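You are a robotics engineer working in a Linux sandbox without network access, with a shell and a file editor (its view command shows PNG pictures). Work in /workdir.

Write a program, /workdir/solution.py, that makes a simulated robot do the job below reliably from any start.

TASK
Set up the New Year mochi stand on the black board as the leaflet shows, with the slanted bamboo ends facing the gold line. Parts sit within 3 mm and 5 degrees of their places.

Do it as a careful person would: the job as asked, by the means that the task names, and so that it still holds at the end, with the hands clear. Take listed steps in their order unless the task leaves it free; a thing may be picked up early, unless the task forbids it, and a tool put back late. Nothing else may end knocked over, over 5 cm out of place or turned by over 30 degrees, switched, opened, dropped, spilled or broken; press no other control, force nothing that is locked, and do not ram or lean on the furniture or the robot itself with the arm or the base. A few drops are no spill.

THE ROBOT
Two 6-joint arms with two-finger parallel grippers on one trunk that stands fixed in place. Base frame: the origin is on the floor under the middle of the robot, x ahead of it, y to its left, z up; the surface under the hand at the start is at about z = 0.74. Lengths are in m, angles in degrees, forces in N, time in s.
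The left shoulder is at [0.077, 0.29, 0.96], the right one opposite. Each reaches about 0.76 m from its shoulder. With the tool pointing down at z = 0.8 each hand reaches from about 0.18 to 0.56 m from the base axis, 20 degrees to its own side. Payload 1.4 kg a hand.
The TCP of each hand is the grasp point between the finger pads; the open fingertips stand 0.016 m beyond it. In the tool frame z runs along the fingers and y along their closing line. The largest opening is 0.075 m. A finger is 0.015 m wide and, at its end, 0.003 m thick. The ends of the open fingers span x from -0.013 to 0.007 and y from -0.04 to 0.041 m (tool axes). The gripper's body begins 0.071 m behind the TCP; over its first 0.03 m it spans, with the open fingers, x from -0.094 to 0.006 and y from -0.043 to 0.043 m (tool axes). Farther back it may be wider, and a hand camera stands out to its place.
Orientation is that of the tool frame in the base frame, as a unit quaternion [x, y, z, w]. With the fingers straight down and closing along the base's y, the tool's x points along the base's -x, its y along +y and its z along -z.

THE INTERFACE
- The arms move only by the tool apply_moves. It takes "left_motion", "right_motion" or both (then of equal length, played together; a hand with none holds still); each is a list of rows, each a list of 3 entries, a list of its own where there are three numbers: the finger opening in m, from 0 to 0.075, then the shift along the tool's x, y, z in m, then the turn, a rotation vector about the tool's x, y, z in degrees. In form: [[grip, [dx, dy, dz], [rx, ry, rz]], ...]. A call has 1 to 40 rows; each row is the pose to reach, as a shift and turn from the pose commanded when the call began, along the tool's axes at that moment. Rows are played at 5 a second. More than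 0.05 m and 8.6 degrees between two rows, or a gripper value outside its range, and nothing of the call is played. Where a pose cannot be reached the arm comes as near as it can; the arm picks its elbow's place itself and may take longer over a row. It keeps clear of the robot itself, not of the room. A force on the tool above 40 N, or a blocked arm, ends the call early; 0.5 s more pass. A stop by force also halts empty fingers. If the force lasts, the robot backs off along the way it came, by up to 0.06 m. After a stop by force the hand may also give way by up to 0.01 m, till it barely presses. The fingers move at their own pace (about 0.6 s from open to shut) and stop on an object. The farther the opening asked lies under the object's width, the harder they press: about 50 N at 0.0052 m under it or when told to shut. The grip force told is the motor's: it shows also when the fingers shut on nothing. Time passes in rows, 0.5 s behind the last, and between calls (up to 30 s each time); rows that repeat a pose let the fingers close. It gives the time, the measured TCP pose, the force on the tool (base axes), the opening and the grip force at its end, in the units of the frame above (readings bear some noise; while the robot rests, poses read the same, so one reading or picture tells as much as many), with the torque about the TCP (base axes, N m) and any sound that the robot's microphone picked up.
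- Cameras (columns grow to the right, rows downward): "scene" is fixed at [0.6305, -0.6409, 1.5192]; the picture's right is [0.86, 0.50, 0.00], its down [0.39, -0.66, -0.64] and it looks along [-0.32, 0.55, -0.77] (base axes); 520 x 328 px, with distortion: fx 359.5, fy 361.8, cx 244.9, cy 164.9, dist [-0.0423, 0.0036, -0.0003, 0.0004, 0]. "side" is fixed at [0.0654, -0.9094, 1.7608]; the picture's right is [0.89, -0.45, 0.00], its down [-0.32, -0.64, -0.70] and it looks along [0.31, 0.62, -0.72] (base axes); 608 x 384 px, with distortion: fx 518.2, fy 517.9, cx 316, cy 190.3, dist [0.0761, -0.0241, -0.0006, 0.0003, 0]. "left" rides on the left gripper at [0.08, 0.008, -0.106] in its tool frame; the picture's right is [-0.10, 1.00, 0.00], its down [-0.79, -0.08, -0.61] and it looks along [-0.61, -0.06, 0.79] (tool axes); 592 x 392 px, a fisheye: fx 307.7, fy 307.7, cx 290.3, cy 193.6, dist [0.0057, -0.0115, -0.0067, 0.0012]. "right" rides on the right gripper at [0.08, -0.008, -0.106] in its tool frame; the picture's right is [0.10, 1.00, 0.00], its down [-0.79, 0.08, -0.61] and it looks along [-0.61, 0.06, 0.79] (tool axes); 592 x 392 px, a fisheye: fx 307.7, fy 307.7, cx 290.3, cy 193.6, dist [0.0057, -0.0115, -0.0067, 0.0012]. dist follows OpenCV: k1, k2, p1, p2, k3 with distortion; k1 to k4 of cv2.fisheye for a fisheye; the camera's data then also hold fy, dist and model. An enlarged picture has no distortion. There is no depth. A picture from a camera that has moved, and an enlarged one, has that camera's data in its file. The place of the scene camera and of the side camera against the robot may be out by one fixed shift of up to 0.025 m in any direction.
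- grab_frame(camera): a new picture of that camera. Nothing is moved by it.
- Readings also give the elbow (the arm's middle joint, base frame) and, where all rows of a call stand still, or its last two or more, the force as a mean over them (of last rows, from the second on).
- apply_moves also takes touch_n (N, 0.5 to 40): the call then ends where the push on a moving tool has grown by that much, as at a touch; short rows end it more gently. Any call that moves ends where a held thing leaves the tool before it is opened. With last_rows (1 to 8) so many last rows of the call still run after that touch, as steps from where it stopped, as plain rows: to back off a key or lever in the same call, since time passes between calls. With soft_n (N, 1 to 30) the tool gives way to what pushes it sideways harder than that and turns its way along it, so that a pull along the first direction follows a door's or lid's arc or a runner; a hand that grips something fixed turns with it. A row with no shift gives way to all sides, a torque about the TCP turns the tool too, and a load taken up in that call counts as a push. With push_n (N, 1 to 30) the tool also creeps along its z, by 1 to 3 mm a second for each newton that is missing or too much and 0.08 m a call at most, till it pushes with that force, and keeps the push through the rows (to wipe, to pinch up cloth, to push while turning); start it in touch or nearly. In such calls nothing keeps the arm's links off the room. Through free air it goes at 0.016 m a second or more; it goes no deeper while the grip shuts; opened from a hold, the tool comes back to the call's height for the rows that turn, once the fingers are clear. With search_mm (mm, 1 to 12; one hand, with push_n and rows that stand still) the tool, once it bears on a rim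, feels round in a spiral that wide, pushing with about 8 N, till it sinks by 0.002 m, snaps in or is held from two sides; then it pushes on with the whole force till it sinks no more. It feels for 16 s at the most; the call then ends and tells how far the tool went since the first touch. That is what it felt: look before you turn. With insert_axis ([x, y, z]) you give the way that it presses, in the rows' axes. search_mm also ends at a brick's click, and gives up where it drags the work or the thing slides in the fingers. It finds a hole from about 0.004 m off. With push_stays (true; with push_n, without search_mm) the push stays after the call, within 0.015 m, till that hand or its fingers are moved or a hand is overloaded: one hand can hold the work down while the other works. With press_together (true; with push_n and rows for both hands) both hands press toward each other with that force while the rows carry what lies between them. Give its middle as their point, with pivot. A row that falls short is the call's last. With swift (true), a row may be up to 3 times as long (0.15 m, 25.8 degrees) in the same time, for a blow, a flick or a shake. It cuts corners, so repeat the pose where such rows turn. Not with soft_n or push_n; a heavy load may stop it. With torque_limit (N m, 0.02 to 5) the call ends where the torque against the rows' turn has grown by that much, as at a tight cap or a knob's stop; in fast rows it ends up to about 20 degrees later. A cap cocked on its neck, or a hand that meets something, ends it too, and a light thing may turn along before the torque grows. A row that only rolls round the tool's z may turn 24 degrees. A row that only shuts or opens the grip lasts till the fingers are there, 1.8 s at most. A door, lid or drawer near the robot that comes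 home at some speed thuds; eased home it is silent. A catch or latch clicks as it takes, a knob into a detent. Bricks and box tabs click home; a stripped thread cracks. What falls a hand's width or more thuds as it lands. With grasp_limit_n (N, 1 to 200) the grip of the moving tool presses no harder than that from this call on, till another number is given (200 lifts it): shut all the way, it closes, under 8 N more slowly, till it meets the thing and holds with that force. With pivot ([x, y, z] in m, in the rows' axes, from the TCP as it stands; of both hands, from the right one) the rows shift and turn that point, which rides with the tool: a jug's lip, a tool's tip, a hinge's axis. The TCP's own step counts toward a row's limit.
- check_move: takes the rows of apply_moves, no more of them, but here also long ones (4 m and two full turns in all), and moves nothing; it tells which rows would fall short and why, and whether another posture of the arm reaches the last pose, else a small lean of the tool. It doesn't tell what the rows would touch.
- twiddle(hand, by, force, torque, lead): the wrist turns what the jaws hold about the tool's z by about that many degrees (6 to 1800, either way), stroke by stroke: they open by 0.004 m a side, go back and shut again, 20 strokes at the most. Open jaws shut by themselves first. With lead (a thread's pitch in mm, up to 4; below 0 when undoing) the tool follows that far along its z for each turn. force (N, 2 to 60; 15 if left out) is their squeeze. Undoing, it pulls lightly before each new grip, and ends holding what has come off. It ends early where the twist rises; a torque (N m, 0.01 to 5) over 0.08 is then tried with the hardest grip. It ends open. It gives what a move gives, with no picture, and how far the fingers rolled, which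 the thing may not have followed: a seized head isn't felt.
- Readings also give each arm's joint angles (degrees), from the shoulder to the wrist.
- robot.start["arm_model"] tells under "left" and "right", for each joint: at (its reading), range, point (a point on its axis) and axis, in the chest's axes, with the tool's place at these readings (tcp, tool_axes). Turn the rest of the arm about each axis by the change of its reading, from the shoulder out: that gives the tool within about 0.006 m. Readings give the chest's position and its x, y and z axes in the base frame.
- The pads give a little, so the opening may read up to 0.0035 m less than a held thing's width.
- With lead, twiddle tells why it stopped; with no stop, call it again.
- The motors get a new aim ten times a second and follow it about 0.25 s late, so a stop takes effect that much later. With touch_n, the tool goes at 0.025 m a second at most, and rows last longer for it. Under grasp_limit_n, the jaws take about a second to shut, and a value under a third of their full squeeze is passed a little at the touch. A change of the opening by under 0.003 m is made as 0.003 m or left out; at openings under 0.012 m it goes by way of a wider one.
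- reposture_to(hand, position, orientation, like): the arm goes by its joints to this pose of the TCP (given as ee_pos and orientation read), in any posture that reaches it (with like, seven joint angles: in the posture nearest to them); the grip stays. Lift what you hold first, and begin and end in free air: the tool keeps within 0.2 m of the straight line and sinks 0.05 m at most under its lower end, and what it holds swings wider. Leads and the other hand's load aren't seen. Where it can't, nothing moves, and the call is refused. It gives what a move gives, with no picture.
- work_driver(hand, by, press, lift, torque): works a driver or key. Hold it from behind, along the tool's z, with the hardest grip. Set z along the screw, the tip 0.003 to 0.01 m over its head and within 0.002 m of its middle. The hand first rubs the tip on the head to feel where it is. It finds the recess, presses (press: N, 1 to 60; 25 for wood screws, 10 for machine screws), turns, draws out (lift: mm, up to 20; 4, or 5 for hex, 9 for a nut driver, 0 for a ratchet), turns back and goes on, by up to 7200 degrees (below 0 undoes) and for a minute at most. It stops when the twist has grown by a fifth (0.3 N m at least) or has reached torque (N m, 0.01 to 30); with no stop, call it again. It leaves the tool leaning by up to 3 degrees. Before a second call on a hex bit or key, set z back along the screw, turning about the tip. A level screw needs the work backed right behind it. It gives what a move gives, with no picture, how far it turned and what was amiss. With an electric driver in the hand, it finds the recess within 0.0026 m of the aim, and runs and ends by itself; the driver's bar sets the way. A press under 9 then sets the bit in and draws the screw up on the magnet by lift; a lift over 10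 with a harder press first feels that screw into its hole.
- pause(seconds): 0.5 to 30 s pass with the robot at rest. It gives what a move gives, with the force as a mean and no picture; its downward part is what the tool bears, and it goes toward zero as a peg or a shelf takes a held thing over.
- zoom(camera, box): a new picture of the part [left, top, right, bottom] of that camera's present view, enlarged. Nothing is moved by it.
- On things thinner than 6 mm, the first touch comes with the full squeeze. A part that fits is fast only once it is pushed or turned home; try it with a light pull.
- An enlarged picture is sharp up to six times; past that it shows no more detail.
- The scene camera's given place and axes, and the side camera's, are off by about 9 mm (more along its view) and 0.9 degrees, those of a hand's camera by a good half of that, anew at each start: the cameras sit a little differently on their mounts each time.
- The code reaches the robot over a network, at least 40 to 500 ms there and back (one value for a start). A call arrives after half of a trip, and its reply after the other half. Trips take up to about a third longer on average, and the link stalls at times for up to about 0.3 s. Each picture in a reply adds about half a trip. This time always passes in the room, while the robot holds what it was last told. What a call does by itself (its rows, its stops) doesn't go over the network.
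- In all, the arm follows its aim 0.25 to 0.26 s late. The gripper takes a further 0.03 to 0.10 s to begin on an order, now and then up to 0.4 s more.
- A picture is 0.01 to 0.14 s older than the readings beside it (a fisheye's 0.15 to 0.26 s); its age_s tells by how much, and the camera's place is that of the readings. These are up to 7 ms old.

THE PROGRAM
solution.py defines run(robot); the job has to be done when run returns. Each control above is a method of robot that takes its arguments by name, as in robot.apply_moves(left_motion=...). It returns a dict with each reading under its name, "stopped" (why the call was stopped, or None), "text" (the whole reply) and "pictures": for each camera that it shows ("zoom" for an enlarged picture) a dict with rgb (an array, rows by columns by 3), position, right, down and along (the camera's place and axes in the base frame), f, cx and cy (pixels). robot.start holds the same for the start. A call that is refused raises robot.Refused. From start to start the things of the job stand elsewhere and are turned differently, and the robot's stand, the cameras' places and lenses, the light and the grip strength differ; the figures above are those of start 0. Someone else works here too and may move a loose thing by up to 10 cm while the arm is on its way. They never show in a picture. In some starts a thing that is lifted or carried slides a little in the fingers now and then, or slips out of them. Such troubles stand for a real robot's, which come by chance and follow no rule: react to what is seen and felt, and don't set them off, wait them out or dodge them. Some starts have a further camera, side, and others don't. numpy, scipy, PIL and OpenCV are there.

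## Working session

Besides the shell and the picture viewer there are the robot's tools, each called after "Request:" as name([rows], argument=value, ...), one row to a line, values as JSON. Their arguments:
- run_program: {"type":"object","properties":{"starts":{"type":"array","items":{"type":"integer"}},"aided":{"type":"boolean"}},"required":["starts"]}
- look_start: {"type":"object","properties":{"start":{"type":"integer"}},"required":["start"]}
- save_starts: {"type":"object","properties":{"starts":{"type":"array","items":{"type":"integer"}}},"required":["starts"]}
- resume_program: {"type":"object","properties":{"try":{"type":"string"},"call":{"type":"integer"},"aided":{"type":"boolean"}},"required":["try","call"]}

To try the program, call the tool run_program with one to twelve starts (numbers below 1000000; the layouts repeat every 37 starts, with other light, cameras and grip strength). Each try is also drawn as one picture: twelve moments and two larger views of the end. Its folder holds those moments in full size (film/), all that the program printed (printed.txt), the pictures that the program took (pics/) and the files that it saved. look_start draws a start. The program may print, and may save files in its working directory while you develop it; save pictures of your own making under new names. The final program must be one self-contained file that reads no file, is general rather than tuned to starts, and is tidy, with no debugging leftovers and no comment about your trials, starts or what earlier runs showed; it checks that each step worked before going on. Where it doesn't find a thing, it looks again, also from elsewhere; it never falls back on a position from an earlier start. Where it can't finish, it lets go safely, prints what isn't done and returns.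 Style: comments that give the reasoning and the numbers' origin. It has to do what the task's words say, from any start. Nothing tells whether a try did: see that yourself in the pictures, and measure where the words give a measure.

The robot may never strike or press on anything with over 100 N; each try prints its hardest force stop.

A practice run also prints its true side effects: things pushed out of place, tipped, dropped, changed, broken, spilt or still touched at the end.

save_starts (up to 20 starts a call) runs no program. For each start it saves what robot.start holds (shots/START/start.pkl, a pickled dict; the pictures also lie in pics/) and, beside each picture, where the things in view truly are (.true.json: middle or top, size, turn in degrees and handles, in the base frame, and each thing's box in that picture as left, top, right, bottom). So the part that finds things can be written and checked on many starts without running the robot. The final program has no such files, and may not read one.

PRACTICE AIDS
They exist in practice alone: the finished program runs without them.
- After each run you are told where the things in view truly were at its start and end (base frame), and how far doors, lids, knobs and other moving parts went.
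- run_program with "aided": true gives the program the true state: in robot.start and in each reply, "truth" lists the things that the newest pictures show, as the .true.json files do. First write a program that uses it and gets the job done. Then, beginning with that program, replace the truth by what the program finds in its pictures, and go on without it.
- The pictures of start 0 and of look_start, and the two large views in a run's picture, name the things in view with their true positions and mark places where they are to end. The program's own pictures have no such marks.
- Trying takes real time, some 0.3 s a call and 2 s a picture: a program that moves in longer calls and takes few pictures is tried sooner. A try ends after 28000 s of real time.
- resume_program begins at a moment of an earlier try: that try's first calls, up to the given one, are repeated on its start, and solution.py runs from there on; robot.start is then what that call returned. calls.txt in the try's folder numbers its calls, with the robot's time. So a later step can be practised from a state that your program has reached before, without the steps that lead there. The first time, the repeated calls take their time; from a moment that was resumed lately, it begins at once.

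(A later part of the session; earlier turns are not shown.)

```bash
cd /workdir; ls; wc -l src/*.py; cat src/90_job.py
```

```text
bak
build.py
dev.py
exp
mont.py
pics
plot.py
runs
shots
solution.py
src
start0
tmp
tune.py
   196 src/10_geometry.py
    75 src/20_kinematics.py
   223 src/30_arm.py
   288 src/40_vision.py
   287 src/50_shapes.py
    45 src/60_calibration.py
   396 src/70_planning.py
   176 src/80_eyes.py
   556 src/90_job.py
  2242 total


# ---------------------------------------------------------------- the job

# Poses of the tool as (ahead, outward, height, heading inward, lean), well above all that stands on the table.
PARK = 0.22, 0.52, 0.99, -50, 0
FIRST_TOUR = (0.30, 0.44, 0.99, -10, 5), (0.36, 0.38, 1.0, 0, 27), (0.36, 0.12, 1.0, 15, 27), (0.31, 0.16, 0.99, 10, 5)
SECOND_TOUR = ((0.26, 0.30, 0.98, 25, -5), (0.38, 0.24, 1.02, -30, 25),
               (0.38, 0.42, 1.02, 35, 25), (0.27, 0.05, 0.98, -15, 0))
LET_GO = 3 * MM  # over its place, for a part that needs no pushing in: the arm's corrections must not drag it


def lookout(arm, ahead, outward, height, heading, lean):
    R = turn(2, arm.kin.sign * heading * DEG) @ turn(1, -lean * DEG) @ FINGERS_DOWN
    return pose(R, (ahead, -arm.kin.sign * outward, height))


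def tolerances(x, y, z, degrees):
    return np.array([x * MM, y * MM, z * MM] + [degrees * DEG] * 3)


class Job:
    def __init__(self, robot):
        self.arms = [Arm(robot, side) for side in ("left", "right")]
        self.scene = Scene(self.arms)
        self.eyes = Eyes(robot, self.scene)
        self.troubles = Trouble, robot.Refused
        self.setbacks = 0  # since a part was last taken up

    # Getting about

    def move(self, arm, motion, *arguments):
        """Runs a motion, and checks the loads. A soft one that settles in the grip stops the arm as if it were lost;
        if it is still there, the motion goes on."""
        for _ in range(3):
            stopped = motion(*arguments)
            self.scene.carry_loads()
            loosened = "left the tool" in (stopped or "")
            if arm.load and (loosened or 0 < arm.grip > arm.width - SOFT_STEP / 2):
                arm.follow_load()
            for hand in self.arms:
                if hand.load and not hand.feels_load():
                    raise Lost(hand.load, "has slipped out of the fingers")
                if hand.load and abs(hand.width - hand.closed_to) > 5 * MM:
                    self.find_load(hand)
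                    raise Trouble(f"the {hand.load.name} has slid far in the fingers")
            if not stopped:
                return
            if not loosened:
                break
        raise Trouble(f"the {arm.side} arm: {stopped}")

    def go(self, arm, *tools):
        """Goes to the first of these poses to which there is a clear way."""
        def travel():
            way = next(filter(None, (self.scene.way(arm, arm.joints_for(T)) for T in tools)), None)
            return arm.travel(*way) if way else "no clear way"

        if arm.astray:
            arm.reposture(arm.tool())
        arm.drift = np.eye(4)
        self.move(arm, travel)

    def go_to_look(self, arm, *tools):
        arm.grip = arm.grip if arm.load else OPEN
        self.go(arm, *tools)

    def go_to_best(self, arm, viewpoints):
        self.go_to_look(arm, *(T for _, T in sorted(viewpoints, key=lambda viewpoint: viewpoint[0])[:10]))

    def park(self, arm):
        if np.linalg.norm(offset(arm.tool(), lookout(arm, *PARK))[:3]) > 0.03:
            self.go(arm, lookout(arm, *PARK))

    # Looking round

    def tour(self, poses):
        views = []
        for arm in self.arms:
            self.park(arm.other)
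            for where in poses:
                self.go_to_look(arm, lookout(arm, *where))
                views.append(self.eyes.whole(arm))
        return views

    def survey(self):
        """Looks over the table for all that isn't known; if something stays hidden, from other places too."""
        scene, views = self.scene, []
        for poses in FIRST_TOUR, SECOND_TOUR:
            views += self.tour(poses)
            if scene.board.pose is None and not self.eyes.calibrate(views):
                continue
            if scene.leaflet.pose is None:
                self.eyes.find_leaflet(views, poses is SECOND_TOUR)
            # The plainest colours first: what is known can't be taken for something else.
            for part in sorted(scene.parts, key=lambda part: part.patch.colour is IS_DARK):
                found = part.pose is None and self.eyes.find(part, views)
                if found and part.lost and part.name == "orange":  # a closer look has to tell which way up it is
                    part.pose, self.setbacks = found.pose, self.setbacks + 1
                elif found:
                    self.note(part, found.pose)
            if all(thing.pose is not None for thing in (scene.leaflet, *scene.parts)):
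                return
        for thing in scene.board, scene.due():
            if thing.pose is None:
                self.setbacks += 2
                raise Trouble(f"the {thing.name} is nowhere to be seen")

    def note(self, part, T):
        hand = self.scene.hand_with(part)
        # The fan's faces look alike. The upper one counts as its front where it lies, the nearer one where it stands.
        if part is self.scene.fan and (T[2, 0] > 0.9 or not hand and lean_of(T) < 15 * DEG and T[0, 0] < 0):
            T = T @ standing(0, 0, 0, np.pi)
        part.pose, part.lost = T, False
        if hand:
            hand.hold = inv(hand.tool()) @ T
        elif part is self.scene.fan and lean_of(T) < 15 * DEG and not self.scene.on_board(part):
            self.scene.holder.pose = standing(*T[:2, 3], TABLE_Z, yaw_of(T))

    def find_again(self, part):
        """Looks from above, with one hand and then the other, round the place where a lost part was last."""
        last = apply(part.pose, part.middle)
        part.pose = None
        for arm in sorted(self.arms, key=lambda arm: arm.kin.sign * last[1]):
            self.park(arm.other)
            places = self.scene.viewpoints(arm, np.array([[*last[:2], BOARD_Z]]), 0.36)
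            places = [(cost + lean_of(-T) + 20 * max(0.95 - T[2, 3], 0), T) for cost, T in places]
            if places:
                self.go_to_best(arm, places)
                view = self.eyes.whole(arm)
                found = self.eyes.find(part, [view], last)
                if found and sureness(found) > GOOD:
                    part.pose, seen = found.pose, None
                    if part.name == "orange":  # only enlarged does its leaf tell which way up it is
                        seen = self.eyes.measure(part, [view], spread(2, 2, 7, 10), part.tumbled(found.pose))
                    return self.note(part, found.pose if seen is None else seen)

    def watch(self, arm, part):
        """Brings a free hand's camera before a part, and before the face of the fan, whose own hand sees it edge-on."""
        points = apply(part.pose, part.points[::len(part.points) // 24 + 1])
        facing = 3 * part.pose[:3, 0] * (part is self.scene.fan)
        self.go_to_best(arm, [(cost + handicap - abs(unit(points.mean(0) - (T @ arm.seat())[:3, 3]) @ facing), T)
                              for distance, handicap in ((0.23, 0), (0.3, 0), (0.38, 3))
                              for cost, T in self.scene.viewpoints(arm, points, distance, [part])])

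    def look(self, arms, part, spread, guesses=None, needs_board=False):
        """Measures a part from where these hands are; over the board, against the board. None if it doesn't show."""
        views = [self.eyes.whole(arm) for arm in arms]
        if self.scene.on_board(part):
            views = [view for view in views if self.eyes.see_board(view)] or ([] if needs_board else views)
        return self.eyes.measure(part, views, spread, guesses and guesses(part.pose)) if views else None

    def see_load(self, arm, watchers):
        """Measures how a hand holds its load, which may have slid down by some 16 mm and tipped between the pads.
        Tells whether it was seen."""
        part, tool, known = arm.load, arm.tool(), arm.hold
        pads, tips = pose(np.c_[np.cross(tool[:3, 1], UP), tool[:3, 1], UP], apply(tool, FINGERTIPS * 2 / 3)), [0]
        if part is self.scene.fan:  # it lies flat between the pads, but may swing about them
            likely, tips = spread_about(tool @ arm.hold, pads, (2, 1.5, 3), (1.5, 3, 0.7)), [0, -7, 7]
        elif part.sink:  # a posy's stalks are in the hand's shadow, so it keeps its heading
            likely = spread(2, 3, 3, 0.7 if part.turns == 1 else 3)
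        else:
            arm.hold = arm.first_hold
            likely = spread_about(tool @ arm.hold, pads, (1.2, 0.5, 2.5), (4, 3, 3 if part.turns == 1 else 1))
        if part.soft:
            narrowing = (arm.width + 2 * MM) / np.ptp(part.box[:, 0])  # the pads give by 2 mm
            part.shape = squashed(part.free_shape, inv(arm.hold)[:3, 1], narrowing)
        slides = np.array([pads @ pose(turn(1, tip * DEG), -drop * MM * UP) @ inv(pads)
                           for drop in (0, 8, 16) for tip in tips])
        seen = self.look(watchers, part, likely, lambda T: slides @ T, needs_board=arm in watchers)
        if seen is not None and not part.sink and watchers == [arm]:
            # A round outline tells its direction well but not its distance; that follows from its sliding only down.
            middle, expected = apply(seen, part.middle), apply(arm.tool() @ arm.first_hold, part.middle)
            sight = middle - (arm.tool() @ arm.seat())[:3, 3]
            seen = shifted(seen, sight * ((expected - middle)[:2] @ sight[:2]) / (sight[:2] @ sight[:2]))
        self.note(part, arm.tool() @ known if seen is None else seen)
        return seen is not None

    def find_load(self, arm):
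        """Measures a load that the fingers have caught by a thinner piece, as a posy by its stalks, turning it."""
        part = arm.load
        guesses = [shifted(part.pose, -drop * MM * UP) @ standing(0, 0, 0, yaw * DEG)
                   for drop in (30, 15, 45, 60) for yaw in (0, -25, 25)]
        seen = self.look([arm], part, spread(3, 5, 4, 15), lambda _: guesses)
        self.note(part, guesses[0] if seen is None else seen)
        arm.closed_to, arm.first_hold = arm.width, arm.hold

    # Taking

    def close_in(self, part, move, trusting=False):
        """Brings an open hand round a part, with a look before and after. Tells whether the part was as expected."""
        arm, planned, is_fan = move.arm, part.pose, part is self.scene.fan
        arm.grip = opening_for(move.width)
        self.go(arm, stand_off(part, part.pose, part.pose @ move.grip))
        # From afar, the heading of a posy or of the orange is easily mistaken; edge-on, the fan's can't be bettered.
        yaws = range(0, 360, 30) if part.turns == 1 and not is_fan else [0]
        lean = 0.7 if lean_of(planned) < 4 * DEG else 5
        seen = self.look([arm], part, spread(3, 2, lean, 1.5 if is_fan else 10),
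                         lambda T: [T @ standing(0, 0, 0, yaw * DEG) for yaw in yaws])
        if seen is not None:
            self.note(part, seen)
        elif self.scene.hand_with(part) or is_fan and self.scene.in_slot(planned) and not self.setbacks:
            trusting = True  # seen a moment ago; edge-on, it may not stand out
        else:
            raise Lost(part, "isn't where it was")
        if not near(part.pose, planned, 8, 8):
            return False
        self.move(arm, arm.approach, part.pose @ move.grip)
        seen = self.look([arm], part, spread(1.5, 1.5, 0.7, 1))
        if seen is not None and near(seen, part.pose, 5, 8):
            self.note(part, seen)
        elif not trusting:
            self.back_off(arm, part)
            return False
        return True

    def back_off(self, arm, part):
        """Draws the open hand off a part, as far as the arm's reach allows."""
        away = offset(stand_off(part, part.pose, arm.tool()), arm.tool())
        tools = nudged(arm.tool(), np.linspace(1, 0.3, 8)[:, None] * away)
        self.move(arm, arm.line, tools[np.argmax(arm.room(arm.joints_for(tools)) > 0)], 0.05)

    def close_softly(self, arm, width, squeeze):
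        """A mochi gives by 2 mm for each newton. Told to shut, the fingers may run 6 mm past their limit and dent it,
        so they are sent only as far as makes 3.5 N. Then they get the lowest limit, which keeps them where they are."""
        for attempt in range(3):
            arm.set_grip(width + 5 * MM, grasp_limit_n=squeeze)
            if attempt:  # they have stalled early, with their tips rubbing on what is below
                self.move(arm, arm.line, shifted(arm.tool(), 1.5 * MM * UP), 0.004)
            arm.set_grip(width - 7 * MM, 10)
            if arm.width < width - 2.5 * MM:
                break
        arm.follow_load(grasp_limit_n=1)

    def grasp(self, part, move):
        arm = move.arm
        arm.settle(part.pose @ move.grip, FINGERTIPS, tolerances(2.5, 2.5, 1.7, 4), 2)
        if part.soft:
            self.close_softly(arm, move.width, part.squeeze)
        else:
            arm.set_grip(0, 10 if part.squeeze < 8 else 3, grasp_limit_n=part.squeeze)  # under 8 N they close slowly
        if not (arm.feels_load() and 0.7 * move.width - 2 * MM < arm.width < move.width + 4 * MM):
            width = arm.width
            arm.set_grip(opening_for(move.width))
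            self.back_off(arm, part)
            raise Trouble(f"the fingers closed to {width / MM:.0f} mm on the {part.name}")
        # The fingers centre the part between them, and lay the fan flat.
        hold = inv(arm.tool()) @ part.pose
        if part is self.scene.fan:
            hold = pose(rotm(np.cross((hold @ move.grip)[:3, 1], (0, 1, 0)))) @ hold
        arm.hold = arm.first_hold = shifted(hold, (0, -(hold @ move.grip)[1, 3], 0))
        arm.load, arm.span, arm.closed_to = part, move.width, arm.width
        part.done, part.miss, self.setbacks = False, np.inf, 0

    def lift(self, arm):
        """A fan that leans jams in its slot and would lift the board, so it is stood up and tried with a short pull."""
        part, start, height = arm.load, arm.tool(), 0.03
        if part is self.scene.fan and self.scene.in_slot(part.pose):
            upright = standing(*part.pose[:3, 3], yaw_of(part.pose)) @ inv(arm.hold)
            for T in upright, shifted(upright, 14 * MM * UP):
                self.move(arm, arm.line, T, 0.012)
            if (arm.tool() - start)[2, 3] < 6 * MM:
                self.move(arm, arm.line, upright, 0.012)
                self.release(arm)
                raise Trouble("the fan jams in its slot")
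        elif part is self.scene.fan:
            height = 0.045
        self.move(arm, arm.line, shifted(arm.tool(), height * UP), 0.04)

    def take(self, part, direct):
        """Lifts a part; returns the move planned for it."""
        for attempt in range(5):
            move = self.scene.plan(part, direct)
            arm = move.arm
            self.park(arm.other)
            try:
                if self.close_in(part, move, trusting=attempt >= 2):  # from the grip, the hand may hide too much of it
                    self.grasp(part, move)
                    self.lift(arm)
                    return move
            except self.troubles:
                part.doubt(arm, move.grip)
                raise
        raise Lost(part, "is seen somewhere else each time")

    # Putting

    def deliver(self, part, move, direct):
        """Carries a held part to the move's goal and leaves it there. One that has slid may need a new plan."""
        for _ in range(5):
            arm = move.arm
            self.park(arm.other)
            self.go(arm, *self.stagings(move))
            watchers = [arm]
            if part is self.scene.fan or not self.see_load(arm, watchers):
                self.watch(arm.other, part)
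                watchers = [arm.other] if move.taker else [arm, arm.other]
                if not self.see_load(arm, watchers) and (move.sink or move.taker):
                    if part is self.scene.parts[0]:  # while the board is bare, it may have been moved
                        self.scene.board.pose = None
                    raise Trouble(f"the {part.name} or its place doesn't show as it should")
            if not near(inv(arm.hold), move.grip, 7, 6):
                move = self.scene.plan(part, direct)
            elif move.taker:
                self.hand_over(part, move)
                move = self.scene.plan(part)
            else:
                self.put(part, move, watchers)
                return self.check(part, watchers)
        raise Trouble(f"the {part.name} doesn't get to its place")

    def stagings(self, move):
        """Poses of the tool for the end of a carry, the best first. The fan's slot is only 12 mm from the dish,
        too near for a fast arm, so the fan stops farther back or, if that is too far for the arm, higher up."""
        arm, hover = move.arm, 0 if move.taker else move.sink + HOVER
        shifts = [(0.012, 0, hover), (0, 0, hover + 0.07)] if arm.load is self.scene.fan and move.sink else []
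        tools = [shifted(move.goal, shift) @ inv(arm.hold) for shift in shifts + [(0, 0, hover)]]
        tools = [T for T in tools if arm.room(arm.joints_for(T)) > 0]
        return sorted(tools, key=lambda T: -min(arm.room(arm.joints_for(T)), 14 * DEG))

    def hand_over(self, part, move):
        if not any(self.close_in(part, move.taker, trusting) for trusting in (False, True)):
            raise Trouble(f"the other hand doesn't get to the {part.name}")
        self.grasp(part, move.taker)
        self.release(move.arm)

    def put(self, part, move, watchers):
        """Lowers a held part onto or into the move's goal, and lets go once it is there."""
        arm, sink, board = move.arm, move.sink, self.scene.board
        place = inv(board.pose) @ move.goal
        across = 0.7 if sink or self.scene.on_board(part) else 5
        tolerance = tolerances(across, across, 3 if sink else 1.7, 2)

        def goal(height):
            return shifted(board.pose @ place, height * UP)

        def tool(height):
            return goal(height) @ inv(arm.hold)

        def miss(height):
            return offset(arm.tool() @ arm.hold, goal(height))

        def press_in(T, depth, enough):
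            self.move(arm, arm.press, T, depth)
            for _ in range(2):
                if miss(0)[2] > enough:
                    self.move(arm, arm.stir, tool(miss(0)[2]))
            return miss(0)[2] <= enough

        for leeway in 2, 2, 3, 5:
            for _ in range(2):
                if not near(arm.tool(), tool(sink + HOVER), 5, 4):
                    self.move(arm, arm.line, tool(sink + HOVER), 0.03)
                    self.see_load(arm, watchers)
            if sink:
                self.move(arm, arm.approach, tool(sink + 6 * MM))
                if part is not self.scene.fan:
                    if miss(sink)[2] > MM:
                        arm.settle(tool(max(miss(0)[2], sink + 3 * MM)), arm.hold[:3, 3], tolerance, 4)
                    press_in(tool(0), 4 * MM, 1.6 * MM)
                # The fan's foot is so far from the wrist that corrections only add scatter. It enters without force,
                # in case it has missed, and goes home along the slot's far wall, which keeps it from falling that way.
                elif press_in(tool(sink - 8 * MM), 0, sink - 5.5 * MM):
                    press_in(shifted(tool(0), (3 * MM, 0, 0)), 4 * MM, 1.6 * MM)
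                felt = miss(0)[2]
                self.see_load(arm, watchers)
                # The ledges in the mouths hold a part 4 mm up or more.
                arrived = max(felt, miss(0)[2]) < 2.6 * MM and np.linalg.norm(miss(0)[:2]) < 6 * MM
            else:
                self.move(arm, arm.approach, tool(LET_GO + MM))
                if miss(LET_GO)[2] > 8 * MM and not self.scene.on_board(part):  # it hangs low, and has landed
                    return self.release(arm, shifted(part.pose, -miss(0)[2] * UP))
                arm.settle(tool(LET_GO), arm.hold[:3, 3], tolerance, 4)
                arrived = np.all(np.abs(miss(LET_GO)) < leeway * tolerance)
            if arrived:
                return self.release(arm, goal(0))
        self.move(arm, arm.line, tool(sink + HOVER), 0.03)
        raise Trouble(f"the {part.name} won't go into its place")

    def release(self, arm, T=None):
        part, arm.load = arm.load, None
        part.pose, part.shape, part.care = part.pose if T is None else T, part.free_shape, 1
        if part.sink:
            arm.relax()
        arm.set_grip(opening_for(arm.span) + 6 * MM * (part is self.scene.fan), grasp_limit_n=50)  # room for it to lean
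        self.back_off(arm, part)

    def steady_fan(self):
        """The slot lets the fan lean forward or back by 3 degrees, which takes its middle 4 mm off; within a degree of
        upright it stands on its foot. A finger pushes it there in short steps, with a look before each."""
        fan, move = self.scene.fan, self.scene.steadying()
        arm, side = move.arm, np.sign(fan.pose[2, 0])
        self.park(arm.other)
        reached = self.close_in(fan, move, trusting=True)
        self.watch(arm.other, fan)
        if reached:
            arm.set_grip(move.width + 7 * MM)
            for _ in range(6):
                lean = side * fan.pose[2, 0]
                if lean < 0.5 * DEG:
                    break
                step = side * min(lean, 1.3 * DEG) * move.grip[2, 3] * fan.pose[:3, 0]
                self.move(arm, arm.line, shifted(arm.tool(), step), 0.005)
                seen = self.look(self.arms, fan, spread(1, 1, 1.5, 1), needs_board=True)
                if seen is None:
                    break
                self.note(fan, seen)
            arm.set_grip(opening_for(move.width))
            aside = offset(fan.pose @ move.grip, arm.tool())[:3] @ fan.pose[:3, 0]
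            self.move(arm, arm.line, shifted(arm.tool(), aside * fan.pose[:3, 0]), 0.01)  # both fingers off the leaf
            self.back_off(arm, fan)
        self.check(fan, self.arms)

    # Checking

    def check(self, part, watchers):
        """Measures a part that has been let go."""
        seen = self.look(watchers, part, spread(2, 1.5, 1.5, 3), needs_board=True)
        if seen is None:
            self.watch(watchers[0], part)
            seen = self.look(watchers[:1], part, spread(3, 1.5, 3, 5), needs_board=True)
        if seen is None:
            raise Lost(part, "isn't where it was let go")
        self.note(part, seen)
        if self.scene.on_board(part) and part is self.scene.due():
            part.tries, part.miss = part.tries + 1, self.scene.misplacement(part, seen)
            part.done = part.miss < part.allowance()

    def inspect(self):
        """A last look at the stand from both sides, and a closer one at what seems amiss. Tells whether all is well."""
        scene = self.scene
        points = np.array([apply(part.pose, part.middle) for part in scene.parts])
        for arm in self.arms:
            self.park(arm)
        for arm in self.arms:
            viewpoints = scene.viewpoints(arm, points, 0.28, scene.parts)
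            self.go_to_best(arm, [(cost - 2 * lean_of(-T), T) for cost, T in viewpoints
                                  if arm.kin.sign * (scene.board.pose - T @ arm.seat())[1, 3] > 0.12])
        views = [self.eyes.whole(arm) for arm in self.arms]
        for view in views:
            self.eyes.see_board(view)
        sightings = [self.eyes.measure(part, views, spread(2, 1.5, 1.5, 3)) for part in scene.parts]
        for part, seen in zip(scene.parts, sightings):
            # The fan's lean shows best from the sides, so it needs a closer look only if it didn't show.
            if not self.stays(part, seen) and (seen is None or part is not scene.fan):
                arm = self.arms[int(part.pose[1, 3] < 0)]
                self.park(arm.other)
                self.watch(arm, part)
                seen = self.look([arm], part, spread(3, 1.5, 1.5, 5))
            if not self.stays(part, seen):
                if seen is None:
                    raise Lost(part, "is no longer in its place")
                self.note(part, seen)
                part.done, part.miss = False, scene.misplacement(part, seen)
        return scene.due() is None

    def stays(self, part, seen):
        """Whether a placed part is still in its place. Little shows of one that carries others; they speak for it."""
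        covered = self.scene.topmost(part) is not part
        if seen is None:
            return covered
        margin = 1.5 if covered else 0.75 if part is self.scene.fan else 1  # a leaning fan creeps on
        return self.scene.misplacement(part, seen) < max(margin, part.allowance())

    # The whole job

    def advance(self):
        """One step toward the finished stand. Tells whether it is finished."""
        scene, due = self.scene, self.scene.due()
        held = next((arm.load for arm in self.arms if arm.load), None)
        lost = next((part for part in scene.parts if part.lost and part.pose is not None), None)
        if scene.board.pose is None:
            self.survey()
        elif held:
            direct = held is due and self.setbacks < 2
            self.deliver(held, scene.plan(held, direct), direct)
        elif lost:
            self.find_again(lost)
        elif due is None:
            return self.inspect()
        elif due.pose is None:
            self.survey()
        else:
            try:
                self.tend(due)
            except NoGrip:
                if due.miss >= 3:
                    raise
                due.done, due.tries = True, 9  # it is in its place or close to it, and no hand can better that
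        return False

    def tend(self, due):
        """Brings the part that is due toward its place, or first moves what is on it or in the way."""
        scene, part = self.scene, self.scene.topmost(due)
        if due is scene.fan and scene.tipped_in_slot() and due.tries % 4:  # every fourth time it is put in anew
            return self.steady_fan()
        try:
            move = self.take(part, part is due)
        except NoGrip:
            part = scene.hindrance(part)
            move = self.take(part, False)
        self.deliver(part, move, part is due)

    def recover(self, trouble):
        """Takes note of what a trouble tells, and draws the hands away from the table."""
        self.setbacks += 1
        if isinstance(trouble, Lost) and not self.scene.hand_with(trouble.part):
            trouble.part.lost, trouble.part.done, trouble.part.miss = True, False, np.inf
        due = self.scene.due()
        if isinstance(trouble, NoGrip) and due:
            due.care = 0.3  # that is a degree of error in the hand's direction, twice what the calibration leaves
        if self.setbacks == 3 and due and due.miss == np.inf and not self.scene.hand_with(due):
            due.lost, due.pose = True, None  # what was taken for it may only look like it: the whole table is searched
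        for arm in self.arms:
            if arm.load and not arm.feels_load():
                arm.load.lost, arm.load.shape, arm.load = True, arm.load.free_shape, None
            T = shifted(arm.tool(), 0.03 * (UP if arm.load else unit(UP - arm.tool()[:3, 2])))
            if arm.tool()[2, 3] < 0.9 and arm.room(arm.joints_for(T)) > 0:
                arm.line(T, 0.04)

    def set_down(self, arm):
        """Leaves a part that can't be placed where it is safe or, if it can't get there, on whatever is under it."""
        part = arm.load
        with contextlib.suppress(*self.troubles):
            move = self.scene.way_out(part)
            self.go(arm, *self.stagings(move))
            self.put(part, move, [arm])
        if arm.load:
            heights = np.arange(0, 0.3, 2 * MM)
            gaps = distances(apply(part.pose, part.points) - heights[:, None, None] * UP, 0, self.scene.bodies([part]))
            arm.line(shifted(arm.tool(), -heights[np.argmax(gaps.min(1) < 0)] * UP), 0.02)
            self.release(arm)

    def work(self):
        """Does the job, or as much of it as it can, and clears the hands. Returns what isn't done."""
        finished, reason = False, "too many tries"
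        for _ in range(60):
            try:
                finished = self.advance()
            except self.troubles as trouble:
                reason = str(trouble)
                with contextlib.suppress(*self.troubles):
                    self.recover(trouble)
            if finished or self.setbacks > 5:
                break
        for arm in sorted(self.arms, key=lambda arm: arm.load is not None):
            with contextlib.suppress(*self.troubles):
                if arm.load:
                    self.set_down(arm)
                self.park(arm)
        left = [part.name for part in self.scene.parts if not part.done or part.miss >= 1]
        return [f"not in its place: {', '.join(left)}"] * bool(left) + [f"not finished: {reason}"] * (not finished)


def run(robot):
    print("; ".join(Job(robot).work()) or "The mochi stand is set up.")
```

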